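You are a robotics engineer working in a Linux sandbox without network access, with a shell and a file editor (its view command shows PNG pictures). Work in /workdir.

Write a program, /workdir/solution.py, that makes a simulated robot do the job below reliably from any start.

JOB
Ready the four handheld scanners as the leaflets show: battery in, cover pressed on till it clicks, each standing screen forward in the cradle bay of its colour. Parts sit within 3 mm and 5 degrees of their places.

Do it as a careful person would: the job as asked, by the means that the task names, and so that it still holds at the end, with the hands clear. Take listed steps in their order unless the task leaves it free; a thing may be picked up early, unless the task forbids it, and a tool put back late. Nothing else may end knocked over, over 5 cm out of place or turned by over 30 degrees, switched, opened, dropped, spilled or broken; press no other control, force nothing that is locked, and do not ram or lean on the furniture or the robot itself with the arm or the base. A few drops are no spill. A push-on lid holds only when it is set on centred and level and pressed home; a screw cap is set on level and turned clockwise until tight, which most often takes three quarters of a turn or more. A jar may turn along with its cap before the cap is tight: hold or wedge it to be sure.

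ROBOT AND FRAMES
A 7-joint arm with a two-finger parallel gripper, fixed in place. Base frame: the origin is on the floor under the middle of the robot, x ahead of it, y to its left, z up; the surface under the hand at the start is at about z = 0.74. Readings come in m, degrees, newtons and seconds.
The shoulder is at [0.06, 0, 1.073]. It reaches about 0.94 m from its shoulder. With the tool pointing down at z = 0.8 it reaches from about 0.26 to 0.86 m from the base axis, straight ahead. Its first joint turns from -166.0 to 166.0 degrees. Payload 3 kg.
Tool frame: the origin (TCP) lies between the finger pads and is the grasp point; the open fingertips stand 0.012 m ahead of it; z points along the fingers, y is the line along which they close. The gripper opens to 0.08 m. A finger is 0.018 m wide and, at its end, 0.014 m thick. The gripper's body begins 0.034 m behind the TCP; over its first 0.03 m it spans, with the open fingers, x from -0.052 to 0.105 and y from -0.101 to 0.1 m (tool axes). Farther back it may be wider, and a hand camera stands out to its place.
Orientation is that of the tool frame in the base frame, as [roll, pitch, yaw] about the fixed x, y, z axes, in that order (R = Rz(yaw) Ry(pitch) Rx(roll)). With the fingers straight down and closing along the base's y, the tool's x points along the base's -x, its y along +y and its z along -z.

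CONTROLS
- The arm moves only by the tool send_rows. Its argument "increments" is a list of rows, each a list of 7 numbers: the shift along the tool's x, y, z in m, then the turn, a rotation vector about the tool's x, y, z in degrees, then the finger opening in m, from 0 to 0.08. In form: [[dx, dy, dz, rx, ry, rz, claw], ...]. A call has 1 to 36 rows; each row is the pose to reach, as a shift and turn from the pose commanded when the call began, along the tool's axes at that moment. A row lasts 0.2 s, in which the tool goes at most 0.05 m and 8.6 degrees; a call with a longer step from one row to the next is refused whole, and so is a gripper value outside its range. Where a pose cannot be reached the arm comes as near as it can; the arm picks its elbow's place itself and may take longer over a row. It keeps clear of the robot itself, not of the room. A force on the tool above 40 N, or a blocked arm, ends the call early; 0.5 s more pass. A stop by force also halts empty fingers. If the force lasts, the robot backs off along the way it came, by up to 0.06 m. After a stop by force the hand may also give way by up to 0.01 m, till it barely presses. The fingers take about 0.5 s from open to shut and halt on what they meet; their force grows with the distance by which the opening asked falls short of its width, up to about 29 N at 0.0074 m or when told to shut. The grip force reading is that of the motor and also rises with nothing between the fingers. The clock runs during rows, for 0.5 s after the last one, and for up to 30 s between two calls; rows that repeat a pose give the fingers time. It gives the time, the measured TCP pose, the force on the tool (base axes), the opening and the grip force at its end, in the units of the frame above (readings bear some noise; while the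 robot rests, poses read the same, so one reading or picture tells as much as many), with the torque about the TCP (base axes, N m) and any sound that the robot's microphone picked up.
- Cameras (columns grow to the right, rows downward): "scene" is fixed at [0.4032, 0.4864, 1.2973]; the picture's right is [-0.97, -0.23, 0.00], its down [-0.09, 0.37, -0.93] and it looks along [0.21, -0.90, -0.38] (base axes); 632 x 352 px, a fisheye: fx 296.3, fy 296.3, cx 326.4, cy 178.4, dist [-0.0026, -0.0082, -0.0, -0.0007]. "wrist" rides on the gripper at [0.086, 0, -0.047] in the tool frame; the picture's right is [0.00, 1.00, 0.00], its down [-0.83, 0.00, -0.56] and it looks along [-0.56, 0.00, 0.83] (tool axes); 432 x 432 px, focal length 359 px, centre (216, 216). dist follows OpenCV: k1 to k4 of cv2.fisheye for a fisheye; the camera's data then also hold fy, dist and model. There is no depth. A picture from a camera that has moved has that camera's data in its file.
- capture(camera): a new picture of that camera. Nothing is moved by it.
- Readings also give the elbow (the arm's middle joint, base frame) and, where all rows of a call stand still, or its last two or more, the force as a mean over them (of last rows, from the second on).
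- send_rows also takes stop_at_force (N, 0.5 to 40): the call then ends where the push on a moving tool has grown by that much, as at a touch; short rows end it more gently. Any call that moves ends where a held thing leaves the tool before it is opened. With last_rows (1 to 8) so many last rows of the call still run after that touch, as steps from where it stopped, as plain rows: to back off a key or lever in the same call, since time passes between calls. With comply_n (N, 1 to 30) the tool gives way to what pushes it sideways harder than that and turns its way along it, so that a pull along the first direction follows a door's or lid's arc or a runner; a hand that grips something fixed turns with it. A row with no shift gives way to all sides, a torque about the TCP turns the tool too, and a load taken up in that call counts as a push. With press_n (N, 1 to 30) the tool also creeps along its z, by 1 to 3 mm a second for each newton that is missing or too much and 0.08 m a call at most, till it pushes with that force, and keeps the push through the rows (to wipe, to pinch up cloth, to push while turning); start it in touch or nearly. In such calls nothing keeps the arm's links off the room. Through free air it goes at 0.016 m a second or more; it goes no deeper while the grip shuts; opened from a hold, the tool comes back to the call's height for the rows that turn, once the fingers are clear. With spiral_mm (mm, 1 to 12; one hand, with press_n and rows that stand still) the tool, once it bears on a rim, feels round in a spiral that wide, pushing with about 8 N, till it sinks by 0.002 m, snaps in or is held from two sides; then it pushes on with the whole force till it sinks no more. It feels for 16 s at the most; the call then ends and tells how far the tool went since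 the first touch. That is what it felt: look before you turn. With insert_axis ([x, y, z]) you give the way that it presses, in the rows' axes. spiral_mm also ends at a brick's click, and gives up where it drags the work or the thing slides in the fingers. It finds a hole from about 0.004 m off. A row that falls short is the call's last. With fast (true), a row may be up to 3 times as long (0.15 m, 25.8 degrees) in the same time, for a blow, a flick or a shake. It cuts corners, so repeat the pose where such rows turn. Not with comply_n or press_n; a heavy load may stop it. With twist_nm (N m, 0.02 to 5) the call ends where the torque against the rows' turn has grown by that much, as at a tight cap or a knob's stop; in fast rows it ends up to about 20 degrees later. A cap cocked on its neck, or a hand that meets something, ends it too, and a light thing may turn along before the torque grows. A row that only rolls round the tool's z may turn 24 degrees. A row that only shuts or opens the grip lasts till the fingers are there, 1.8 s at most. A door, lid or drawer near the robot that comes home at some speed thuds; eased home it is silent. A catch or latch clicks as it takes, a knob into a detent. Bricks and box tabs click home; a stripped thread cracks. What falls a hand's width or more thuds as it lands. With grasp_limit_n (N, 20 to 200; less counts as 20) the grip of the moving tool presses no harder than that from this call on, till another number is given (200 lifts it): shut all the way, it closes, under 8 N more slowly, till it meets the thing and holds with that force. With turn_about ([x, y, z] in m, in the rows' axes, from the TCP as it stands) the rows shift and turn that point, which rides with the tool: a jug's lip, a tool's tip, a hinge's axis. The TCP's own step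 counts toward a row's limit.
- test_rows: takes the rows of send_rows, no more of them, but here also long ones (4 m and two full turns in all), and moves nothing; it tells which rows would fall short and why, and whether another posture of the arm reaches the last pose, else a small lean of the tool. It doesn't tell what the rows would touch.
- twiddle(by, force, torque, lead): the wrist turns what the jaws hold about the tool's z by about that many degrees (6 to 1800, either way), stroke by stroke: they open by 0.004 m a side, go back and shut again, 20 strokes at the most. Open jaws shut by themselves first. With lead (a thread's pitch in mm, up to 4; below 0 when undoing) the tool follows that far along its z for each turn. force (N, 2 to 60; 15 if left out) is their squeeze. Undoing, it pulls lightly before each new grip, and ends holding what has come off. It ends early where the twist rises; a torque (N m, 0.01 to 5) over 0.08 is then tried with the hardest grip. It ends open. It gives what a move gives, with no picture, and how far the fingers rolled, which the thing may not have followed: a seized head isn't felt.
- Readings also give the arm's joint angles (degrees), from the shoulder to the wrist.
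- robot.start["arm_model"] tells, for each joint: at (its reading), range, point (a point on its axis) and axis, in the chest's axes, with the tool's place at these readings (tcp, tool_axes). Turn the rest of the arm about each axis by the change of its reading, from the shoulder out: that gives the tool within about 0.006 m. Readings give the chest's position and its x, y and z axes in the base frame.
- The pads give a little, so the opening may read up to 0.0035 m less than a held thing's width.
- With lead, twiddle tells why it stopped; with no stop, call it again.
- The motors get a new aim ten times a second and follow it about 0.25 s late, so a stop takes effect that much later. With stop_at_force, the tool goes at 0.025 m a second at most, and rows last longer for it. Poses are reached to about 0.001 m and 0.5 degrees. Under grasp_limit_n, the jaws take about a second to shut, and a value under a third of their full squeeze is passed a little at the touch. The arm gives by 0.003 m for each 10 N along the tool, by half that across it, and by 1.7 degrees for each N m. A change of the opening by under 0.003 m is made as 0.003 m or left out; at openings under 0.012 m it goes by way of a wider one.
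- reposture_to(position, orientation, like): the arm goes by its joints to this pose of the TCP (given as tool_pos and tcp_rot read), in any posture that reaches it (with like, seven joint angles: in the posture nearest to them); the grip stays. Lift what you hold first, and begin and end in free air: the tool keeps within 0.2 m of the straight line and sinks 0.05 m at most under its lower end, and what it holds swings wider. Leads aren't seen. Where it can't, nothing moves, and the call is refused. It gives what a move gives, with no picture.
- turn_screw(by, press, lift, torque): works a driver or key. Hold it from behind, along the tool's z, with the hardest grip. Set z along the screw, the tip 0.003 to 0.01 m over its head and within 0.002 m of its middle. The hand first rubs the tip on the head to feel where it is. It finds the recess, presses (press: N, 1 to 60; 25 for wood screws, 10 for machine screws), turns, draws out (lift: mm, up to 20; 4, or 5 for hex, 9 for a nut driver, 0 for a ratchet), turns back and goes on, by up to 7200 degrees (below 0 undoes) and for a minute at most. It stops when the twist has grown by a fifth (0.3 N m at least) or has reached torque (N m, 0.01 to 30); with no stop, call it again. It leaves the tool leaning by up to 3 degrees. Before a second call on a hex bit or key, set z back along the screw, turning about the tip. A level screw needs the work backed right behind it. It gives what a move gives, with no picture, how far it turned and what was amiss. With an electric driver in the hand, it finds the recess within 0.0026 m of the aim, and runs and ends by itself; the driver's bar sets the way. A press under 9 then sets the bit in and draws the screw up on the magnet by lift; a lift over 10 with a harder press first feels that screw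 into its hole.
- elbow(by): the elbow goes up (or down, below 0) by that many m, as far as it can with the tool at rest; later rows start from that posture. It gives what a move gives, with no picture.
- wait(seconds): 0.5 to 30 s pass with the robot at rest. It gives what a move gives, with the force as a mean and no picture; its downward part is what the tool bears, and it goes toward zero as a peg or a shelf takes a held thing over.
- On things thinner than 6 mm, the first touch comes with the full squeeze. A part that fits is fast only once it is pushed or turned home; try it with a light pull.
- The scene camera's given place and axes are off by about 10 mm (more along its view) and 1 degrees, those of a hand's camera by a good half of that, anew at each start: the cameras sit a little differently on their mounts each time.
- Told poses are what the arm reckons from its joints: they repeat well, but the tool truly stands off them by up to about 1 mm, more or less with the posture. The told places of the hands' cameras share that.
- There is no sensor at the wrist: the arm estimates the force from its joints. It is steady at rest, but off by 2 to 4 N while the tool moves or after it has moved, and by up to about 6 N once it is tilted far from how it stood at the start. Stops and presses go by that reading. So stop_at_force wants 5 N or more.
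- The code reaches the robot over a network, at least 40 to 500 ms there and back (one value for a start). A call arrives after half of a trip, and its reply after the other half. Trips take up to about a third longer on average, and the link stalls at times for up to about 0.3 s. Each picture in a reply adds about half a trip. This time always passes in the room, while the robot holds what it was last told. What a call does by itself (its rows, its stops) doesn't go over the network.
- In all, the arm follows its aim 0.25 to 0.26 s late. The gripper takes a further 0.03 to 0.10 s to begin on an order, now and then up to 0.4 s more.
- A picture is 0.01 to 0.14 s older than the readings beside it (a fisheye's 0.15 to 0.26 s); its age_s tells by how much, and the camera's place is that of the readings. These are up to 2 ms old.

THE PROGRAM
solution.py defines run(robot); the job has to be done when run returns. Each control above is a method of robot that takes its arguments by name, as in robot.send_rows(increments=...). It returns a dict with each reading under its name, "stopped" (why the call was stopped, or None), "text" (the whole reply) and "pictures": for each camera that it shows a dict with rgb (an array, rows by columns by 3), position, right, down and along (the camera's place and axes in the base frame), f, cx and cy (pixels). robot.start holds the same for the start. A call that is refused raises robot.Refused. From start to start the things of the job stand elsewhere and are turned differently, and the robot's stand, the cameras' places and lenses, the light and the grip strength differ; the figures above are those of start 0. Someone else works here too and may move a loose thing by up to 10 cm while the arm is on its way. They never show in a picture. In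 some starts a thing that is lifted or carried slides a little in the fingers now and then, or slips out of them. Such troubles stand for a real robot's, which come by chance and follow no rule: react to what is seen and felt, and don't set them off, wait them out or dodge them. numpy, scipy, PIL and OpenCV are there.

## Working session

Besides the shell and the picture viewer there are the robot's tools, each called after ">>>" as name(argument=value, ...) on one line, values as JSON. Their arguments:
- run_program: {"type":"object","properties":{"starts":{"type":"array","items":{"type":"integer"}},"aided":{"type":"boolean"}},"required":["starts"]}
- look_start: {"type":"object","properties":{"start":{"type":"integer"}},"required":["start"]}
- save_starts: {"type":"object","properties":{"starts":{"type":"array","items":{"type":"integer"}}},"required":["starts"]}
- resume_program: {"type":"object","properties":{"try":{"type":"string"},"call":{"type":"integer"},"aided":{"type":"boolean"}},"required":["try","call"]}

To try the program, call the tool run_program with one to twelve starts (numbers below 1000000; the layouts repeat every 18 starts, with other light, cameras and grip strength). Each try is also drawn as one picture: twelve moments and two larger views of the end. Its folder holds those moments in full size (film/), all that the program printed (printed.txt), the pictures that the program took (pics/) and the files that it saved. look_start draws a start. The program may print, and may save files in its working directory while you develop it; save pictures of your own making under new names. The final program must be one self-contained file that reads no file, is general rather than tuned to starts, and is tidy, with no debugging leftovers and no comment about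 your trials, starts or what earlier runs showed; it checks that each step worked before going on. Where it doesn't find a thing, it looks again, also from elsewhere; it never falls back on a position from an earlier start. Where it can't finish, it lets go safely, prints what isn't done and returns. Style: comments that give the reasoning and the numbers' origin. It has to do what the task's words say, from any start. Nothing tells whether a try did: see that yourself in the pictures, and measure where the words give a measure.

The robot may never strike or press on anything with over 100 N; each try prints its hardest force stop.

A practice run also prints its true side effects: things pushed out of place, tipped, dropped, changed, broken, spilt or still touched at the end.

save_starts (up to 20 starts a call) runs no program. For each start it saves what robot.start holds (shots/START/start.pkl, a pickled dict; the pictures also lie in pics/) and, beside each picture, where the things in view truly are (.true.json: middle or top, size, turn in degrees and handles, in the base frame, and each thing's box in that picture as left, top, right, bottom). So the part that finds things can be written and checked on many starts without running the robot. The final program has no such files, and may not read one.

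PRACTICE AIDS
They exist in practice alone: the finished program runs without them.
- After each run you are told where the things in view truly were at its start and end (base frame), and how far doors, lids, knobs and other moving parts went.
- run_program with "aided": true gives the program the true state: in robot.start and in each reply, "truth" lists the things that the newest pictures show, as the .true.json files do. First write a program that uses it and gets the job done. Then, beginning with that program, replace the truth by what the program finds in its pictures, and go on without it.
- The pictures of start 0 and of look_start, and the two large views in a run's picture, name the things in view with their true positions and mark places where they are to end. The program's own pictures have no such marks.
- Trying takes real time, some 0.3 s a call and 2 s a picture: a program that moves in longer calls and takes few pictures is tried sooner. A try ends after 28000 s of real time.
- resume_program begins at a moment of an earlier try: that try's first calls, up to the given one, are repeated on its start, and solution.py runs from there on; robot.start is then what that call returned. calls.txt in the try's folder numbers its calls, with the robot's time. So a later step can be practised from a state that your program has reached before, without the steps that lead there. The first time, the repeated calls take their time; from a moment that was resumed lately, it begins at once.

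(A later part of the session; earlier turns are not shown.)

```bash
cd /workdir && cat src/p1_head.py src/p2_things.py src/p3_see.py
```

```text
"""Ready four handheld scanners: battery in, cover clicked on, upright in the bay of their colour.

All seeing is done with the wrist camera. Things are found by their colour and then measured by
fitting their known outlines to the picture's edges. Lengths are in m, angles in degrees.
"""
from collections import namedtuple
from contextlib import suppress
from functools import cached_property
from itertools import product

import cv2
import numpy as np
from scipy.ndimage import gaussian_filter1d, minimum_filter1d
from scipy.optimize import linear_sum_assignment
from scipy.spatial.transform import Rotation

# ------------------------------------------------------------------------------------ geometry

X, Y, Z = np.eye(3)


def frame(place=(0, 0, 0), turn=(0, 0, 0)):
    """The 4 x 4 pose with this origin and this rotation vector."""
    pose = np.eye(4)
    pose[:3, :3] = cv2.Rodrigues(np.radians(np.array(turn, float)))[0]
    pose[:3, 3] = place
    return pose


def twist_of(pose):
    return np.r_[pose[:3, 3], Rotation.from_matrix(pose[:3, :3]).as_rotvec(degrees=True)]


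def inv(pose):
    return np.linalg.inv(pose)


def carry(pose, points):
    return points @ pose[:3, :3].T + pose[:3, 3]


def bearing(vector):
    return np.degrees(np.arctan2(vector[1], vector[0]))


def angle(u, v):
    return np.degrees(np.arccos(np.clip(u @ v, -1, 1)))


def wrap(degrees, low=-180):
    return (degrees - low) % 360 + low


def gap(a, b):
    """How far apart the origins of two poses are."""
    return np.linalg.norm(a[:3, 3] - b[:3, 3])


def ramp(value, zero, one):
    return np.clip((value - zero) / (one - zero), 0, 1)


def grid(*axes):
    return np.array(list(product(*axes)), float)


def nudge(pose, twist, axes):
    """The pose shifted along and turned about the given axes, round its own origin."""
    moved = frame(turn=axes @ twist[3:]) @ pose
    moved[:3, 3] = pose[:3, 3] + axes @ twist[:3]
    return moved


def box_distance(points, box):
    """Distance of each point from a box (pose, half sizes); below zero inside it."""
    beyond = np.abs(carry(inv(box[0]), points)) - box[1]
    return np.linalg.norm(np.maximum(beyond, 0), axis=1) + np.minimum(beyond.max(1), 0)


def first_hit(eye, points, boxes):
    """How far along the way from the eye to each point a box is met; 1 is at the point."""
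    share = np.full(len(points), np.inf)
    for pose, half in boxes:
        back = inv(pose)
        start = carry(back, eye)
        way = carry(back, points) - start + 1e-12
        low, high = (-half - start) / way, (half - start) / way
        enter, leave = np.minimum(low, high).max(1), np.maximum(low, high).min(1)
        share = np.where((enter < leave) & (leave > 0), np.minimum(enter, share), share)
    return share


def hidden(eye, points, boxes):
    """Which points are behind or in one of the boxes, seen from the eye."""
    return first_hit(eye, points, boxes) < 1


def shell(half, spacing):
    """Points on the faces of a box with these half sizes."""
    points = grid(*(np.linspace(-h, h, int(2 * h / spacing) + 2) for h in half))
    return points[np.isclose(np.abs(points), half).any(1)]


def skin(boxes, spacing):
    return np.concatenate([carry(pose, shell(half, spacing)) for pose, half in boxes])


# -------------------------------------------------------------------------------------- things
# The sizes were measured on the things themselves, by fitting these outlines to close pictures
# from several sides. A thing's origin is its middle. A scanner's x points to its black head and
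# its z out of its back, where the battery goes.

COLOURS = ("yellow", "red", "green", "white")
PAINT_OF = {"battery": "blue", "cover": "black", "cradle": "light"}
HALF = {"scanner": np.array([0.0748, 0.0277, 0.012]),
        "battery": np.array([0.029, 0.019, 0.0085]),
        "cover": np.array([0.033, 0.023, 0.0065])}
ROUNDING = {"scanner": 0.0038, "battery": 0.002, "cover": 0.0024}
HEAD_X = 0.062                                   # where the black head begins
WELL_X, WELL_HALF = 0.0037, (0.02975, 0.01975)   # the battery well: 0.75 mm of play a side
GLASS_X, GLASS_HALF = -0.007, (0.0635, 0.0235)   # screen and keys, on the front
# The battery stands 9 mm proud of its 8 mm deep well; the cover sits over it on the back.
SEAT = {"battery": frame((WELL_X, 0, 0.0125)), "cover": frame((WELL_X, 0, 0.0185))}
# The cradle's origin is on the table under the middle of its row of bays; x points to its rear.
BAYS_Y = (0.132, 0.044, -0.044, -0.132)
BAY_FLOOR = 0.016
CRADLE_BOXES = [(frame((0, 0, 0.023)), np.array([0.030, 0.176, 0.023])),
                (frame((-0.0085, 0, 0.008)), np.array([0.041, 0.182, 0.008])),
                (frame((0, 0, 0.004)), np.array([0.014, 0.205, 0.004]))]   # the bolted tabs
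FLAT_LABEL, UPRIGHT_LABEL = (-0.0393, 0, 0.0161), (-0.0302, 0, 0.0313)

# An outline is an array of edge points. An edge between two faces (normals a and b) counts only
# where it is a silhouette. A painted edge lies on face a, and b leads out of the colour.
EDGE = np.dtype([("at", float, 3), ("along", float, 3), ("a", float, 3), ("b", float, 3),
                 ("radius", float), ("painted", bool), ("colour", "U6")])


def edge(middle, half_way, a, b, colour, radius=0.0, painted=False):
    """Points about 4 mm apart on the edge that runs half_way to either side of the middle."""
    length = np.linalg.norm(half_way)
    count = max(3, round(length / 0.002))
    return np.array([(middle + step * half_way, half_way / length, a, b, radius, painted, colour)
                     for step in np.linspace(-1, 1, count + 2)[1:-1]], EDGE)


def box_outline(half, radius, colour, middle=(0, 0, 0)):
    core = np.diag(half - radius)
    return np.concatenate([
        edge(middle + s * core[i] + t * core[j], core[3 - i - j],
             s * np.eye(3)[i], t * np.eye(3)[j], colour, radius)
        for (i, j), s, t in product(((0, 1), (0, 2), (1, 2)), (-1, 1), (-1, 1))])


def rim(middle, u, v, face, colour, outward, painted=True):
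    """A rectangle (half sides u, v) on a face: a patch of the colour, or an opening in it."""
    return np.concatenate([
        edge(middle + s * across, 0.92 * along, face,
             outward * s * across / np.linalg.norm(across), colour, painted=painted)
        for (across, along), s in product(((u, v), (v, u)), (-1, 1))])


def scanner_outline(colour, fitted):
    half, radius = HALF["scanner"], ROUNDING["scanner"]
    body = box_outline(half, radius, colour)
    body["colour"][body["at"][:, 0] > HEAD_X] = "black"
    # Lit from below, white takes on the table's colour; it is still brighter than black.
    paint = "light" if colour == "white" else colour
    glass = rim(GLASS_X * X - half[2] * Z, GLASS_HALF[0] * X, GLASS_HALF[1] * Y, -Z, paint, -1)
    pieces = [body, glass[glass["b"][:, 0] < 0.5]]     # its frame is too thin to see at the tail
    for (face, along), side in product(((Z, Y), (Y, Z)), (-1, 1)):
        pieces.append(edge(HEAD_X * X + side * half * face, (half - radius) * along, side * face,
                           X, paint, painted=True))
    if fitted:
        top = fitted[-1]
        pieces.append(box_outline(HALF[top], ROUNDING[top], PAINT_OF[top], SEAT[top][:3, 3]))
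    if "cover" not in fitted:
        pieces.append(rim(WELL_X * X + half[2] * Z, WELL_HALF[0] * X, WELL_HALF[1] * Y, Z,
                          colour, -1, painted=False))
    return np.concatenate(pieces)


def cradle_outline():
    """The two colour labels in front of each bay, all brighter than the black cradle."""
    return np.concatenate([
        rim(y * Y + middle, height, 0.0261 * Y, face, "light", 1) for y in BAYS_Y
        for middle, height, face in ((FLAT_LABEL, 0.0066 * X, Z), (UPRIGHT_LABEL, 0.0116 * Z, -X))])


class Thing:
    """A scanner, a battery, a cover or the cradle, and what is known of it."""

    def __init__(self, kind, colour=None, pose=None):
        self.kind, self.pose = kind, pose
        self.colour = colour or PAINT_OF[kind]
        self.half = HALF.get(kind)
        self.name = f"{colour} {kind}" if colour else kind
        self.fitted = []        # what a scanner has been given so far
        self.docked = self.held = False
        self.lost = pose is None   # not, or no longer, where its pose says
        self.redraw()

    def redraw(self):
        if self.kind == "scanner":
            self.outline = scanner_outline(self.colour, self.fitted)
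        elif self.kind == "cradle":
            self.outline = cradle_outline()
        else:
            self.outline = box_outline(self.half, ROUNDING[self.kind], self.colour)

    def boxes(self, pose=None, grow=0.0):
        pose = self.pose if pose is None else pose
        own = CRADLE_BOXES if self.kind == "cradle" else [(np.eye(4), self.half)]
        own = own + [(SEAT[part], HALF[part]) for part in self.fitted]
        return [(pose @ place, half + grow) for place, half in own]

    def paint(self, points):
        """The colours at these points (own axes) of its surface."""
        colours = np.full(len(points), self.colour, "U6")
        (x, _, z), flat = points.T, points[:, :2]
        if self.kind == "cradle":
            colours[:] = np.where(x < UPRIGHT_LABEL[0] + 0.001, "any", "black")
        elif self.kind == "scanner":
            top, on_face = (self.fitted or [None])[-1], np.abs(z) > self.half[2] - 0.001
            glass = (z < 0) & (np.abs(flat - [GLASS_X, 0]) < GLASS_HALF).all(1)
            well = (z > 0) & (np.abs(flat - [WELL_X, 0]) < HALF[top or "battery"][:2] + 1e-4).all(1)
            colours[(x > HEAD_X) | glass & on_face] = "black"
            colours[well & on_face] = PAINT_OF.get(top, "black")
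        return colours

    def silhouette(self, pose, eye):
        """The outline's points that show from the eye; b becomes the way out of the colour."""
        points = self.outline.copy()
        eye = carry(inv(pose), eye)
        sight = eye - points["at"]
        a, b, painted = points["a"], points["b"], points["painted"]
        # A rounded edge shows where its surface normal is square to the line of sight.
        normal = np.cross(points["along"], sight)
        normal /= np.linalg.norm(normal, axis=1, keepdims=True)
        normal *= np.sign((normal * (a + b)).sum(1, keepdims=True))
        shows = np.where(painted, (a * sight).sum(1) > 0.2 * np.linalg.norm(sight, axis=1),
                         ((normal * a).sum(1) > 0) & ((normal * b).sum(1) > 0))
        points["at"] += points["radius"][:, None] * normal
        points["b"][~painted] = normal[~painted]
        points = points[shows]
        if self.fitted:
            # The boxes are shrunk so that their square corners do not hide the rounded edges.
            points = points[~hidden(eye, points["at"], self.boxes(np.eye(4), -0.0014))]
        return points


# -------------------------------------------------------------------------------------- seeing

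# Hue and saturation of each paint in the plane of log(red / green) and log(blue / green), with
# the table's colour as the white balance. Shadows leave these ratios alone.
PAINTS = {"red": (-10, 1.2), "yellow": (-75, 1.4), "green": (-133, 0.8), "blue": (143, 0.7)}
CELL = 0.004                      # of the top-down maps, which span 1.1 m round the base
PLAN_AXIS = np.arange(-1.1, 1.1, CELL)
# How far a fit may be expected to move a thing: shifts, then turns. Zero holds it.
SWUNG = (0.005, 0.001, 0.003, 1, 3, 1)       # tool axes: the pads fix y, and turns about x and z
PROPPED = (0.003, 0.003, 0.003, 3, 3, 3)
ANYHOW = (0.01, 0.01, 0.01, 10, 10, 10)
GOOD = 0.7                        # the least quality of a fit that is believed
FAIR = 0.5                        # the same, for a fit that only bears out what was expected


def cells_of(points):
    """The indices of these points in a top-down map."""
    cells = np.round((points[..., :2] - PLAN_AXIS[0]) / CELL).astype(int)
    return tuple(np.moveaxis(np.clip(cells, 0, len(PLAN_AXIS) - 1), -1, 0))


def table_colour(pictures):
    """The table's colour in this light: it is the commonest of the bluish greys."""
    pixels = np.concatenate([cv2.GaussianBlur(np.float32(rgb), (0, 0), 1.5)[::8, ::8].reshape(-1, 3)
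                             for rgb in pictures])
    tint = np.log((pixels[:, ::2] + 2) / (pixels[:, 1:2] + 2))
    # In neutral light its tint is (-0.17, 0.06); a camera's cast shifts that by up to 0.2.
    near = (np.hypot(*(tint - mode).T) < 0.05
            for mode in grid(np.arange(-0.41, 0.04, 0.02), np.arange(-0.12, 0.27, 0.02)))
    return np.median(pixels[max(near, key=np.sum)], axis=0)


class Camera:
    """What all pictures share: the mount's error and the table's colour and height."""

    def __init__(self):
        self.error = np.eye(4)
        self.doubt = 0.007        # of the camera's place, till it is calibrated
        self.white = None
        self.table = 0.74

    @property
    def lying(self):
        """The leeway of a thing on the table; its height is as doubtful as the camera's."""
        return 0.02, 0.02, self.doubt, 0, 0, 20


class View:
    """One wrist picture, with the hand's state at that moment."""

    def __init__(self, picture, tool, opening, camera, held=()):
        self.rgb = picture["rgb"].astype(np.float32)
        self.told = frame(picture["position"])
        axes = np.transpose([picture[name] for name in ("right", "down", "along")])
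        self.told[:3, :3] = Rotation.from_matrix(axes).as_matrix()
        self.focal = picture["f"]
        self.centre = np.array([picture["cx"], picture["cy"]]) - 0.5   # pixel middles are whole
        self.tool, self.opening, self.camera = tool, opening, camera
        self.held = held          # boxes of what is in the hand
        self.maps = None

    @property
    def eye(self):
        return (self.told @ self.camera.error)[:3, 3]

    def project(self, points, error=None):
        local = carry(inv(self.told @ (self.camera.error if error is None else error)), points)
        return self.centre + self.focal * local[..., :2] / np.maximum(local[..., 2:], 1e-3)

    def on_plane(self, pixels, height):
        """Where the pixels' lines of sight meet a level plane; nearly level ones are cut short."""
        rays = np.c_[(pixels - self.centre) / self.focal, np.ones(len(pixels))]
        rays = rays @ (self.told @ self.camera.error)[:3, :3].T
        return self.eye + rays * (height - self.eye[2]) / np.minimum(rays[:, 2:], -0.2)

    def shows(self, points, boxes=()):
        """Which points are in the picture, clear of the fingers and not behind the boxes."""
        pixels = self.project(points)
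        inside = ((pixels > 3) & (pixels < np.array(self.rgb.shape[1::-1]) - 4)).all(1)
        half = np.array([0.011, 0.015, 0.027]) + self.camera.doubt
        fingers = [(self.tool @ frame((0, side * (self.opening / 2 + 0.016), -0.015)), half)
                   for side in (-1, 1)]
        # An edge in front of the black pads shows no better than one behind them.
        beyond = points + 2 * (points - self.eye)
        return inside & ~hidden(self.eye, beyond, fingers) & ~hidden(self.eye, points, boxes)

    def layer(self, name):
        """A map that is about 1 higher on the named colour than on the table."""
        if self.maps is None:
            level = np.log((cv2.GaussianBlur(self.rgb, (0, 0), 1) + 2) / (self.camera.white + 2))
            level = level.astype(np.float32)
            a, b, light = level[..., 0] - level[..., 1], level[..., 2] - level[..., 1], level.max(2)
            saturation, hue = np.hypot(a, b), bearing((a, b))
            self.maps = {paint: ramp(saturation, 0.3 * full, 0.7 * full)
                         * ramp(np.abs(wrap(hue - own)), 35, 18)
                         for paint, (own, full) in PAINTS.items()}
            # Black and white are both 0.2 warmer than the table; their brightness tells which.
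            grey = ramp(a - b, 0.04, 0.17) * ramp(saturation, 0.5, 0.3)
            black = 0.6 * (grey - light - ramp(saturation, 0.3, 0.7))
            self.maps.update(white=0.7 * grey + 0.4 * light, black=black,
                             light=light, rgb=self.rgb,
                             table=ramp(saturation, 0.13, 0.07), any=np.ones_like(light))
        return self.maps[name]

    def read(self, name, pixels):
        """A map's values at these pixels."""
        count = pixels.size // 2
        rows = np.resize(pixels.astype(np.float32), (count // 256 + 1, 256, 2))   # remap wants 2-D
        values = cv2.remap(self.layer(name), rows, None, cv2.INTER_LINEAR,
                           borderMode=cv2.BORDER_REPLICATE)
        depth = values.shape[2:]
        return values.reshape(-1, *depth)[:count].reshape(pixels.shape[:-1] + depth)

    def read_own(self, colours, pixels):
        """For each point (first axis), the map of that point's own colour."""
        values = np.zeros(pixels.shape[:-1], np.float32)
        for colour in set(colours):
            values[colours == colour] = self.read(colour, pixels[colours == colour])
        return values

    @cached_property
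    def from_above(self):
        """The map cells that show, 10 mm up at the things' mid height: indices, and pixels."""
        cells = np.stack(np.meshgrid(PLAN_AXIS, PLAN_AXIS, indexing="ij"), -1)
        near = np.linalg.norm(cells - self.eye[:2], axis=2) < 0.7
        points = np.c_[cells[near], np.full(near.sum(), self.camera.table + 0.01)]
        good = self.shows(points, self.held)
        return np.argwhere(near)[good], self.project(points[good])


def image_normals(view, pose, points):
    """Where outline points lie in the picture, and the unit normals out of their colour."""
    pixels, along, out = (view.project(carry(pose, points["at"] + 1e-4 * step))
                          for step in (0, points["along"], points["b"]))
    normal = (along - pixels)[:, ::-1] * [1, -1]
    normal *= np.sign((normal * (out - pixels)).sum(1, keepdims=True))
    return pixels, normal / (np.linalg.norm(normal, axis=1, keepdims=True) + 1e-12)


class Match:
    """The picture's edges that lie within reach (pixels) of a thing's outline at a pose."""

    def __init__(self, view, thing, pose, reach, boxes=()):
        points = thing.silhouette(pose, view.eye)
        shows = view.shows(carry(pose, points["at"]), boxes)
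        self.view, self.seen = view, shows.mean()
        # The outlines are true to 0.5 mm, which from close by is more than a pixel.
        self.slack = np.clip(0.0005 * view.focal / np.linalg.norm(pose[:3, 3] - view.eye), 1, 2)
        self.reach = reach = round(2 * reach * self.slack) / 2
        self.points = points = points[shows]
        self.pixels, self.normal = image_normals(view, pose, points)
        self.offset = self.weight = np.zeros(len(points))
        self.found = self.pixels
        if not len(points):
            return
        steps = np.arange(-reach - 3, reach + 3.1, 0.5)
        across = self.pixels[:, None] + steps[:, None] * self.normal[:, None]
        sideways = self.normal[:, None, ::-1] * [1, -1]
        lines = [across + shift * sideways for shift in (-1.5, 0, 1.5)]
        rgb = np.mean([view.read("rgb", line) for line in lines], 0)
        colour = np.mean([view.read_own(points["colour"], line) for line in lines], 0)
        # The colour's fall from 2.5 px inside to 2.5 px outside says which edge is the thing's
        # own and not a shadow's; the steepest change of the picture says where exactly it is.
        slope = np.linalg.norm(gaussian_filter1d(rgb, 1.3, axis=1, order=1), axis=2)[:, 5:-5]
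        fall = np.clip(colour[:, :-10] - colour[:, 10:], 0, 0.7)
        steps, mid = steps[6:-6], slope[:, 1:-1]
        peak = (mid >= slope[:, :-2]) & (mid >= slope[:, 2:])
        merit = peak * np.sqrt(mid) * fall[:, 1:-1] ** 2 * np.exp(-0.5 * (steps / reach) ** 2)
        row, best = np.arange(len(points)), merit.argmax(1)
        before, top, after = (slope[row, best + k] for k in range(3))
        self.offset = steps[best] + 0.25 * (after - before) / (2 * top - before - after + 1e-6)
        self.weight = (merit[row, best] > 0) * ramp(fall[row, best + 1], 0.1, 0.3)
        self.offset = np.where(self.weight > 0, self.offset, 0)
        self.found = self.pixels + self.offset[:, None] * self.normal

    def share(self, group=slice(None)):
        """The share of the points, or of a group of them, that have their edge where it belongs."""
        agrees = (self.weight * ramp(np.abs(self.offset) / self.slack, 2, 1))[group]
        return agrees.sum() / max(len(agrees), 5)

    @property
    def quality(self):
        """The share of agreeing points; the worse of lengthwise and crosswise edges counts double.

        Or else a scanner that is shifted along itself, or taken end for end, would seem to fit.
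        """
        lengthwise = np.abs(self.points["along"][:, 0]) > 0.5
        shares = [self.share(lengthwise), self.share(~lengthwise)]
        return (sum(shares) + min(shares)) / 3

    def misfit(self, pose, error=None):
        pixels = self.view.project(carry(pose, self.points["at"]), error)
        return ((pixels - self.found) * self.normal).sum(1)


def least_misfit(misfit, weight, leeway, start, scale):
    """Robust Gauss-Newton steps; leeway is each value's expected distance from zero."""
    leeway, values = np.array(leeway, float), start.copy()
    units = np.diag(leeway)[leeway > 0]
    for _ in range(4):
        now = misfit(values)
        slopes = np.transpose([(misfit(values + 1e-3 * unit) - now) / 1e-3 for unit in units])
        trust = weight / (1 + (now / scale) ** 2)
        pull = slopes.T @ (trust * now) + values[leeway > 0] / leeway[leeway > 0]
        values -= np.linalg.solve((slopes.T * trust) @ slopes + np.eye(len(units)), pull) @ units
    return values


def refine(view, thing, start, leeway, boxes=(), axes=np.eye(3), reaches=(7, 4, 2.5, 2.5)):
    """Pull the outline onto the picture's edges. Gives the pose and its last match."""
    twist = np.zeros(6)
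    for reach in reaches:
        match = Match(view, thing, nudge(start, twist, axes), reach, boxes)
        twist = least_misfit(lambda t: match.misfit(nudge(start, t, axes)), match.weight,
                             leeway, twist, match.reach / 4)
    pose = nudge(start, twist, axes)
    return pose, Match(view, thing, pose, 2.5, boxes)


def search(view, thing, guesses, shifts, leeway, boxes=(), axes=np.eye(3), keep=3):
    """Try every guess at every shift for colour contrast along the outline; refine the best."""
    ranked = []
    for guess in guesses:
        points = thing.silhouette(guess, view.eye)
        at = carry(guess, points["at"])
        shows = view.shows(at, boxes)
        if shows.sum() < 12:
            continue
        normal = image_normals(view, guess, points[shows])[1][:, None]
        pixels = view.project(at[shows, None] + shifts)
        # 2.5 mm to either side of the edge spans the steps between the shifts.
        band = normal * max(2.5, 0.0025 * view.focal / np.linalg.norm(guess[:3, 3] - view.eye))
        inner, outer = (view.read_own(points["colour"][shows], pixels + s * band) for s in (-1, 1))
        score = np.clip(inner - outer, -0.2, 0.7).sum(0) / np.sqrt(shows.sum() * len(shows))
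        ranked.append((score.max(), frame(shifts[score.argmax()]) @ guess))
    ranked.sort(key=lambda entry: -entry[0])
    fits = [refine(view, thing, pose, leeway, boxes, axes) for _, pose in ranked[:keep]]
    return max(fits, key=lambda fit: fit[1].quality * fit[1].seen ** 0.3, default=(None, None))


def blobs(view, colour):
    """Middles (x, y) of the patches of a colour that have table round them, the widest first."""
    cells, pixels = view.from_above
    if not len(cells):
        return []
    corner = cells.min(0)
    cells = tuple((cells - corner).T)

    def mean(values, radius):
        sheet = np.zeros(np.max(cells, axis=1) + 1, np.float32)
        sheet[cells] = values
        disc = cv2.getStructuringElement(cv2.MORPH_ELLIPSE, (2 * round(radius / CELL) + 1,) * 2)
        return cv2.filter2D(sheet, -1, disc / disc.sum(), borderType=cv2.BORDER_CONSTANT)

    own, table = view.read(colour, pixels), view.read("table", pixels)
    # 16 mm fits within the narrowest patch, a battery; 60 mm reaches past any thing's side.
    around = mean(table, 0.06)
    contrast = mean(own, 0.016) - mean(own * table, 0.06) / (around + 1e-3) * mean(1, 0.016)
    height = cv2.GaussianBlur(np.clip(contrast, 0, 0.9), (0, 0), 0.008 / CELL)
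    peaks = (height == cv2.dilate(height, np.ones((7, 7)))) & (contrast > 0.45) & (around > 0.12)
    return PLAN_AXIS[np.argwhere(peaks)[np.argsort(-height[peaks])] + corner]


def table_round(match):
    """The share of a matched outline that has bare table just outside it."""
    outer = ~match.points["painted"] & (match.points["radius"] > 0)
    if not outer.any():
        return 0.0
    return match.view.read("table", (match.pixels + 5 * match.normal)[outer]).mean()
```

```bash
cd /workdir && cat src/p4_find.py src/p5_arm.py src/p6_bench.py
```

```text
def table_shifts(count):
    return grid(*[np.arange(-count, count + 1) * 0.004] * 2, [0])


def resting(thing, pose, table):
    """The pose, raised or lowered so that the thing rests on the table."""
    lowest = min(carry(place, grid(*zip(-half, half)))[:, 2].min()
                 for place, half in thing.boxes(pose))
    return frame((table - lowest) * Z) @ pose


def tilt(pose):
    """How far the most nearly upright axis is from upright."""
    return np.degrees(np.arccos(min(np.abs(pose[2, :3]).max(), 1)))


def level(pose):
    """The pose with its most nearly upright axis set quite upright."""
    axis = np.abs(pose[2, :3]).argmax()
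    pivot = np.cross(pose[:3, axis] * np.sign(pose[2, axis]), Z)
    turn = pivot / (np.linalg.norm(pivot) + 1e-12) * tilt(pose)
    return nudge(pose, np.r_[0, 0, 0, turn], np.eye(3))


def settled(thing, pose, table):
    """The pose set flat on the table if it is nearly so. If not, the thing rests on something."""
    flat = resting(thing, level(pose), table)
    return flat if tilt(pose) < 8 and gap(flat, pose) < 0.006 else pose


def spot(view, model, boxes):
    """Things like the model that lie on the table, as (merit, pose).

    Nothing is sought behind the boxes, which are those of things already accounted for.
    """
    camera = view.camera
    # A scanner's widest patch of colour is its tail; the small parts look alike end for end.
    scanner = model.kind == "scanner"
    flat = resting(model, frame(0.05 * X * scanner), camera.table)
    found, taken = [], list(boxes)
    for x, y in blobs(view, model.colour):
        if hidden(view.eye, np.array([[x, y, camera.table + 0.01]]), taken)[0]:
            continue
        guesses = [frame((x, y, 0), yaw * Z) @ flat
                   for yaw in (range(0, 360, 8) if scanner else range(0, 180, 12))]
        pose, match = search(view, model, guesses, table_shifts(3), camera.lying, taken)
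        if match and match.quality > GOOD and match.seen > 0.65 and table_round(match) > 0.3:
            found.append((match.quality * match.seen, resting(model, pose, camera.table)))
            taken += model.boxes(pose)
    return found


def upturned(view, part):
    """Whether a close view shows the underside of a part that lies flat."""
    axes = [np.arange(-half, half, 0.0005) for half in part.half[:2]]
    points = carry(level(part.pose), grid(*axes, [0])) + part.half[2] * Z
    face = np.log(view.read("rgb", view.project(points)) + 3).reshape(len(axes[0]), -1, 3)
    if part.kind == "battery":
        # The white print on top has 0.7 to 1.1 more log(red / blue); the underside is plain.
        redness = (face[..., 0] - face[..., 2])[10:-10, 10:-10]
        return np.percentile(redness, 95) - np.median(redness) < 0.35
    # A cover's rim is about 1 brighter than the hollow 3 mm farther in; on top it is 0.25 at most.
    sides = [np.rot90(face.mean(2), k)[14:-14] for k in range(4)]
    return np.mean([np.median(side[:, 3] - side[:, 9]) for side in sides]) > 0.45


def spot_cradle(view, cradle, boxes):
    """The best fit of the row of labels, taking each patch of paint for each of the bays."""
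    table = view.camera.table
    patches = [(x, y, table) for colour in COLOURS[:3] for x, y in blobs(view, colour)
               if not hidden(view.eye, np.array([[x, y, table + 0.01]]), boxes)[0]]
    # The cradle faces the robot, give or take 40 degrees. Seen aslant, a bay's two labels make
    # one patch 28 mm in front of it.
    guesses = [frame(patch, (bearing(patch) + turn) * Z) @ frame((0.028, -y, 0))
               for patch, y, turn in product(patches[:4], BAYS_Y, range(-40, 41, 2))]
    return search(view, cradle, guesses, table_shifts(3), view.camera.lying, boxes, keep=5)


def bay_colours(view, cradle):
    """For each colour, the y of the bay whose labels have it."""
    labels = grid([0], BAYS_Y, [0])[:, None] + np.concatenate(
        [label + grid([0], np.linspace(-0.018, 0.018, 5), [0])
         for label in (FLAT_LABEL, UPRIGHT_LABEL)])
    pixels = view.project(carry(cradle.pose, labels))
    shares = np.array([view.read(colour, pixels).mean(1) for colour in COLOURS])
    return {COLOURS[row]: BAYS_Y[column]
            for row, column in zip(*linear_sum_assignment(shares, maximize=True))}


def calibrate(camera, thing, matches, boxes):
    """Find the camera's error, and the table's height, from matches of one thing from all round.

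    Only the right error makes all views agree on where the thing lies. Tells whether they do.
    """
    start, values = thing.pose, np.zeros(12)
    leeway = (0.02, 0.02, 0.002, 0, 0, 10) + (0.007,) * 3 + (0.7,) * 3

    def misfit(trial):
        pose, error = nudge(start, trial[:6], np.eye(3)), frame(trial[6:9], trial[9:])
        return np.concatenate([match.misfit(pose, error) for match in matches])

    for scale in (10, 3, 1, 0.6, 0.5):
        weight = np.concatenate([match.weight for match in matches])
        values = least_misfit(misfit, weight, leeway, values, scale)
        pose, camera.error = nudge(start, values[:6], np.eye(3)), frame(values[6:9], values[9:])
        if scale <= 1:
            matches = [Match(match.view, thing, pose, 3, boxes) for match in matches]
    if min(match.quality for match in matches) < GOOD:
        camera.error = np.eye(4)
        return False
    camera.table += values[2]
    camera.doubt = 0.001
    return True


# ------------------------------------------------------------------------------------- the arm
# An aim is (x, y, z, yaw, pitch). The fingers always close along a level line. Yaw is the hand's
# heading, with the camera at its rear; a pitch above zero swings the fingertips forward.

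SHOULDER = np.array([0.06, 0, 1.073])
SWING = 102           # to either side; farther round, the arm would meet the robot's own body
WIDE = 0.08
FINGERTIP = 0.012
GIVE = 0.00047        # m for each N pressed, as measured by how far the hand sinks on opening


class Setback(Exception):
    """A step did not work out; the job recovers and tries again."""


def tool_pose(aim):
    return frame(aim[:3], aim[3] * Z) @ frame(turn=(180 - aim[4]) * Y)


def aim_of(tool):
    yaw = bearing(tool[:3, 1]) - 90
    forward, _, up = frame(turn=-yaw * Z)[:3, :3] @ tool[:3, 2]
    return np.array([*tool[:3, 3], yaw, bearing((-up, forward))])


def aim_for(pose, in_hand):
    """The aim that brings a thing, held like this, to this pose."""
    aim = aim_of(pose @ inv(in_hand))
    aim[:3] = pose[:3, 3] - tool_pose(aim)[:3, :3] @ in_hand[:3, 3]
    return aim


def raised(aim, height):
    return aim + [0, 0, height, 0, 0]


def backed(aim, distance):
    return aim - [*(distance * tool_pose(aim)[:3, 2]), 0, 0]


def viewpoint(point, yaw, pitch, distance):
    """The aim that has the point in the middle of the picture at this distance."""
    focus = np.array([0.086, 0, -0.047]) + distance * np.array([-0.563, 0, 0.826])
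    return np.array([*(point - tool_pose([0, 0, 0, yaw, pitch])[:3, :3] @ focus), yaw, pitch])


def polar(aim):
    """(radius, azimuth, z, wrist turn, pitch) about the first joint.

    The last joint allows wrist turns from -119 to 209, so they are counted round their middle.
    """
    out = aim[:2] - SHOULDER[:2]
    return np.array([np.hypot(*out), bearing(out), aim[2], wrap(aim[3] - bearing(out), -135),
                     aim[4]])


def from_polar(radius, azimuth, z, turn=0, pitch=0):
    x, y, _ = SHOULDER + frame(turn=azimuth * Z)[:3, 0] * radius
    return np.array([x, y, z, azimuth + turn, pitch])


def reachable(aim, spare=0.0):
    """Whether the arm gets there with its elbow up. The lengths are those of its arm model."""
    radius, azimuth, z, turn, pitch = polar(aim)
    fingers = tool_pose([0, 0, 0, turn, pitch])[:3, 2]
    # The last joint lies 0.207 m behind the TCP and 0.088 m beside the wrist's middle, which
    # gets 0.719 m from the shoulder with the arm stretched; 0.712 keeps the elbow bent.
    joint = np.array([radius, 0, z - SHOULDER[2]]) - 0.207 * fingers
    beside = joint - (joint @ fingers) * fingers
    wrist = joint - 0.088 * beside / np.linalg.norm(beside)
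    stretch = np.linalg.norm(wrist)
    if stretch > 0.712 - spare or radius < 0.24 or abs(azimuth) > SWING or not -107 < turn < 197:
        return False
    if abs(pitch) > 45 and abs(turn) > 50:    # leaning so far, the hand keeps to the arm's plane
        return False
    # The upper arm spans 0.327 m and the forearm 0.393 m, 12 degrees off its own axis. The wrist
    # bends upward by 32 degrees at the most.
    corner = np.arccos(min((stretch ** 2 + 0.393 ** 2 - 0.327 ** 2) / (2 * 0.393 * stretch), 1))
    forearm = bearing(wrist[::2]) - np.degrees(corner) - 12
    return bearing(fingers[::2]) - forearm < 28 or fingers[0] < 0


def between(start, end, step, turn):
    """Aims from start to end in steps, swinging round the base so as to keep clear of it."""
    a, b = polar(start), polar(end)
    radial, swing, rise, wrist, pitch = b - a
    shift = np.linalg.norm([radial, np.radians(swing) * max(a[0], b[0]), rise])
    count = int(max(shift / step, np.hypot(swing + wrist, pitch) / turn)) + 1
    return [from_polar(*(a + (b - a) * k / count)) for k in range(1, count + 1)]


# The gripper's body with the camera, as the data sheet spans it plus 3 mm, and the wrist behind.
BODY = np.concatenate([shell((0.082, 0.104, 0.0345), 0.018) + (0.026, 0, -0.0655),
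                       shell((0.06, 0.06, 0.1), 0.05) + (0, 0, -0.2)])


def hand_points(opening):
    """Points all over the hand (tool axes). A finger thickens from 14 mm at its tip."""
    x, side, outer, z = grid((-0.009, 0, 0.009), (-1, 1), (0, 0.5, 1),
                             np.linspace(-0.034, FINGERTIP, 9)).T
    thickness = np.interp(z, (-0.034, -0.011, FINGERTIP), (0.027, 0.017, 0.014))
    return np.concatenate([BODY, np.c_[x, side * (opening / 2 + outer * thickness), z]])


class Arm:
    def __init__(self, robot):
        self.robot = robot
        self.claw = WIDE
        self.note(robot.start)
        self.commanded = self.tool        # rows count from here, and no reading tells it

    def note(self, reply):
        self.reply = reply
        self.tool = frame(reply["tool_pos"])
        self.tool[:3, :3] = Rotation.from_euler("xyz", reply["tcp_rot"], degrees=True).as_matrix()
        self.aim = aim_of(self.tool)
        self.opening = reply["opening"]

    def send(self, aims, **how):
        """Run through the aims, a row each. Gives the reason if the arm was stopped."""
        # 24 rows of 7 degrees stay under half a turn, so their rotation vectors are unambiguous.
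        for first in range(0, len(aims), 24):
            poses = [tool_pose(aim) for aim in aims[first:first + 24]]
            rows = [[*twist_of(inv(self.commanded) @ pose), self.claw] for pose in poses]
            try:
                self.note(self.robot.send_rows(increments=np.array(rows).tolist(), **how))
            except self.robot.Refused as refusal:
                self.commanded = self.tool
                return str(refusal)
            error = twist_of(inv(poses[-1]) @ self.tool)
            if self.reply["stopped"] or "press_n" in how:
                error[2] += GIVE * how.get("press_n", 0)
            elif how:
                error *= 0        # a touch too light to stop the arm may hold it back
            elif np.abs(error / [0.001, 0.001, 0.001, 0.5, 0.5, 0.5]).max() < 1.5:
                error *= 0.3      # within the arm's own scatter: only a lasting error adds up
            self.commanded = poses[-1] @ frame(error[:3], error[3:])
            if self.reply["stopped"]:
                return self.reply["stopped"]
        return None

    def follow(self, aims, step=0.035, turn=7, **how):
        """Go by way of these aims, pausing for a row at each so as not to cut the corner."""
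        path = []
        for start, end in zip([self.aim, *aims], aims):
            path += between(start, end, step, turn) + [end]
        return self.send(path, **how)

    def miss(self, aim):
        """How far the hand is off the aim; a degree counts as 1 mm, its effect at 57 mm."""
        turn = np.hypot(wrap(aim[3] - self.aim[3]), aim[4] - self.aim[4])
        return max(np.linalg.norm(aim[:3] - self.aim[:3]), turn / 1000)

    def grip(self, claw):
        self.claw = float(np.clip(claw, 0, WIDE))
        self.send([self.aim] * 2)

    def lift_elbow(self):
        """The elbow drifts sideways over many moves, which uses up the last joint's range.

        With the hand leaning the wrist may be straight, and then this would wind it up instead.
        """
        if abs(self.reply["joint angles"][2]) > 20 and abs(self.aim[4]) < 10:
            with suppress(self.robot.Refused):
                self.note(self.robot.elbow(by=0.3))

    def unwind(self, height):
        """Rise, draw in, and there take the plain elbow-up posture, whatever the joints were at."""
        _, azimuth, _, turn, pitch = polar(self.aim)
        azimuth, turn = np.clip(azimuth, -80, 80), np.clip(turn, -90, 180)
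        home = from_polar(0.42, azimuth, height, turn)
        self.follow([raised(self.aim, 0.06), from_polar(0.42, azimuth, height, turn, pitch)])
        turned = Rotation.from_matrix(tool_pose(home)[:3, :3]).as_euler("xyz", degrees=True)
        with suppress(self.robot.Refused):
            self.note(self.robot.reposture_to(position=home[:3].tolist(),
                                              orientation=turned.tolist(),
                                              like=[azimuth, -19, 0, 146, 0, 53, -turn]))
            self.commanded = self.tool


# ----------------------------------------------------------------------------------- the bench

LEAFLET_LEAN = 0.5                # they lean back by 28 degrees: tan 28 = 0.53
ROW_Y = np.arange(-0.8, 0.8, 0.01)


class Bench:
    """What lies where, as far as the pictures have told."""

    def __init__(self):
        self.camera = Camera()
        self.scanners = [Thing("scanner", colour) for colour in COLOURS]
        self.parts = []           # loose batteries and covers
        self.cradle = Thing("cradle")
        self.bays = {}
        self.feet = None          # for each of ROW_Y, the x at which leaflets or the edge begin
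        self.traces = []          # (name, place) of the things that went missing
        self.inland = None        # top-down map of the distance from the table's edge

    def things(self, but=()):
        return [thing for thing in [self.cradle, *self.scanners, *self.parts]
                if not (thing.lost or thing.held or thing in but)]

    def boxes(self, but=(), grow=0.0):
        return [box for thing in self.things(but) for box in thing.boxes(grow=grow)]

    def loose(self, kind):
        return [part for part in self.things() if part.kind == kind]

    def missing(self):
        """The things that the job still needs and whose places are not known."""
        names = [thing.name for thing in [self.cradle, *self.scanners] if thing.lost]
        for kind in SEAT:
            needed = sum(kind not in scanner.fitted for scanner in self.scanners)
            at_hand = sum(part.kind == kind and not part.lost for part in self.parts)
            names += [kind] * (needed - at_hand)
        return names

    def berth(self, scanner):
        """Where a scanner is to stand: head up, its back to the cradle's rear."""
        pose = frame((0, self.bays[scanner.colour], BAY_FLOOR + scanner.half[0]))
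        pose[:3, :3] = np.transpose([Z, -Y, X])
        return self.cradle.pose @ pose

    def lose(self, thing):
        thing.lost = True
        self.traces.append((thing.name, thing.pose[:3, 3]))
        self.parts = [part for part in self.parts if not part.lost]

    def forget(self, which=lambda thing: True):
        """Drop what is known of the loose things, or of some of them."""
        for thing in self.things([self.cradle]):
            if not thing.docked and which(thing):
                self.lose(thing)

    def contradicted(self, thing, views, least_seen):
        """Whether the thing should show in a view and does not. If it does, its pose is renewed."""
        doubted = False
        leeway = self.camera.lying if tilt(thing.pose) < 1 else PROPPED
        for view in views:
            boxes = self.boxes([thing]) + list(view.held)
            points = carry(thing.pose, thing.silhouette(thing.pose, view.eye)["at"])
            if view.shows(points, boxes).mean() > least_seen:
                pose, match = refine(view, thing, thing.pose, leeway, boxes)
                if match.quality > (FAIR if gap(pose, thing.pose) < 0.003 else GOOD):
                    thing.pose = settled(thing, pose, self.camera.table)
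                    return False
                doubted = True
        return doubted

    def in_berth(self, scanner, view):
        """Whether the view shows the scanner in its bay, within the 3 mm and 5 degrees allowed."""
        berth = self.berth(scanner)
        pose, match = refine(view, scanner, berth, PROPPED,
                             self.boxes([scanner], -0.001) + list(view.held))
        # One picture tells a distance only by the thing's size, and so to about 1.5 %.
        within = max(0.003, 0.015 * np.linalg.norm(berth[:3, 3] - view.eye))
        scanner.docked = (match.quality > FAIR and gap(pose, berth) < within
                          and angle(pose[:3, 0], Z) < 5)
        if scanner.docked:
            scanner.pose, scanner.lost = berth, False
        return scanner.docked

    def find_scanners(self, views):
        for scanner in self.scanners:
            if scanner.lost:
                found = [find for view in views
                         for find in spot(view, scanner, self.boxes() + list(view.held))
                         if self.on_table(find[1][:3, 3])]
                if found:
                    scanner.pose, scanner.lost = max(found, key=lambda find: find[0])[1], False

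    def find_cradle(self, views):
        boxes = self.boxes([self.cradle])
        fits = [spot_cradle(view, self.cradle, boxes) for view in views]
        fits = [(pose, match) for pose, match in fits if match and match.quality > 0.55]
        if fits:
            pose, match = max(fits, key=lambda fit: fit[1].quality * fit[1].seen)
            self.cradle.pose = resting(self.cradle, pose, self.camera.table)
            self.cradle.lost = False
            self.bays = bay_colours(match.view, self.cradle)

    def find_parts(self, views):
        for kind in SEAT:
            boxes = self.boxes(grow=self.camera.doubt)
            found = [find for view in views
                     for find in spot(view, Thing(kind), boxes + list(view.held))]
            for _, pose in sorted(found, key=lambda find: -find[0]):
                middle = pose[None, :3, 3]
                if self.on_table(middle[0]) and all(box_distance(middle, box)[0] > 0.012
                                                    for box in self.boxes()):
                    self.parts.append(Thing(kind, pose=pose))

    def find_fallen(self, point, views):
        """Find what is missing near the point, however it lies."""
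        self.forget(lambda thing: self.contradicted(thing, views, 0.75))
        for scanner in self.scanners:
            if scanner.lost and not any(self.in_berth(scanner, view) for view in views):
                merit, pose = Hunt(self, scanner, views).best(point)
                if merit > FAIR:
                    scanner.pose, scanner.lost = pose, False
        for kind in SEAT:
            if kind in self.missing():
                merit, pose = Hunt(self, Thing(kind), views).best(point)
                if merit > 0.6:           # a plain box fits by chance with up to 0.55
                    self.parts.append(Thing(kind, pose=pose))

    def absorb(self, views, target=None):
        """Bring everything up to date with these views. A part of the target is enough to judge."""
        self.forget(lambda thing: self.contradicted(thing, views, 0.4 if thing is target else 0.75))
        self.find_scanners(views)
        self.find_parts(views)
        if target in self.parts and abs(target.pose[2, 2]) > 0.99:
            if upturned(views[-1], target) != (target.pose[2, 2] < 0):
                target.pose = target.pose @ frame(turn=180 * X)

    def chart(self, views):
        """Map the table's extent, and from it the foot of the leaflets behind the cradle."""
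        free = np.zeros((len(PLAN_AXIS),) * 2, np.uint8)
        boxes = self.boxes(grow=0.008)
        for view in views:
            cells, _ = view.from_above
            points = np.c_[PLAN_AXIS[cells], np.full(len(cells), self.camera.table)]
            # What the things hide counts as table, but no farther than 50 mm behind the bays.
            masked = hidden(view.eye, points, boxes)
            masked &= carry(inv(self.cradle.pose), points)[:, 0] < 0.05
            bare = view.read("table", view.project(points)) > 0.6
            free[tuple(cells[masked | bare].T)] = 1
        free = cv2.morphologyEx(free, cv2.MORPH_OPEN, np.ones((3, 3)))
        # Parts not yet found leave holes of up to 90 mm, which are no edges.
        free = cv2.morphologyEx(free, cv2.MORPH_CLOSE, cv2.getStructuringElement(
            cv2.MORPH_ELLIPSE, (round(0.09 / CELL) | 1,) * 2))
        free[[0, -1]] = free[:, [0, -1]] = 0
        self.inland = cv2.distanceTransform(free, cv2.DIST_L2, 3) * CELL
        depths = np.arange(-0.12, 0.2, CELL)
        rows = self.depth_inland(carry(self.cradle.pose, grid(depths, ROW_Y, [0])))
        blocked = rows.reshape(len(depths), -1) == 0
        blocked[-1] = True
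        self.feet = minimum_filter1d(depths[blocked.argmax(0)], 7)

    def depth_inland(self, points):
        return self.inland[cells_of(points)]

    def on_table(self, point):
        """Not past the edge or the leaflets' feet: those carry pictures of the things sought."""
        return self.inland is None or self.depth_inland(point) > 0.02

    def clearance(self, points, boxes):
        """The least distance of the points from the boxes and (less 8 mm) from the leaflets."""
        room = [0.05 if points[:, 2].min() > self.camera.table else -1]
        if self.feet is not None:
            x, y, z = carry(inv(self.cradle.pose), points).T
            near = np.abs(y) < 0.6          # farther out the map ends at the table's edge
            wall = np.interp(y, ROW_Y, self.feet) + LEAFLET_LEAN * z - x - 0.008
            room.append(wall[near].min(initial=1))
        low, high = points.min(0), points.max(0)
        for box in boxes:
            middle = box[0][:3, 3]
            if np.linalg.norm(middle - np.clip(middle, low, high)) < np.linalg.norm(box[1]) + 0.05:
                room.append(box_distance(points, box).min())
        return min(room)
```

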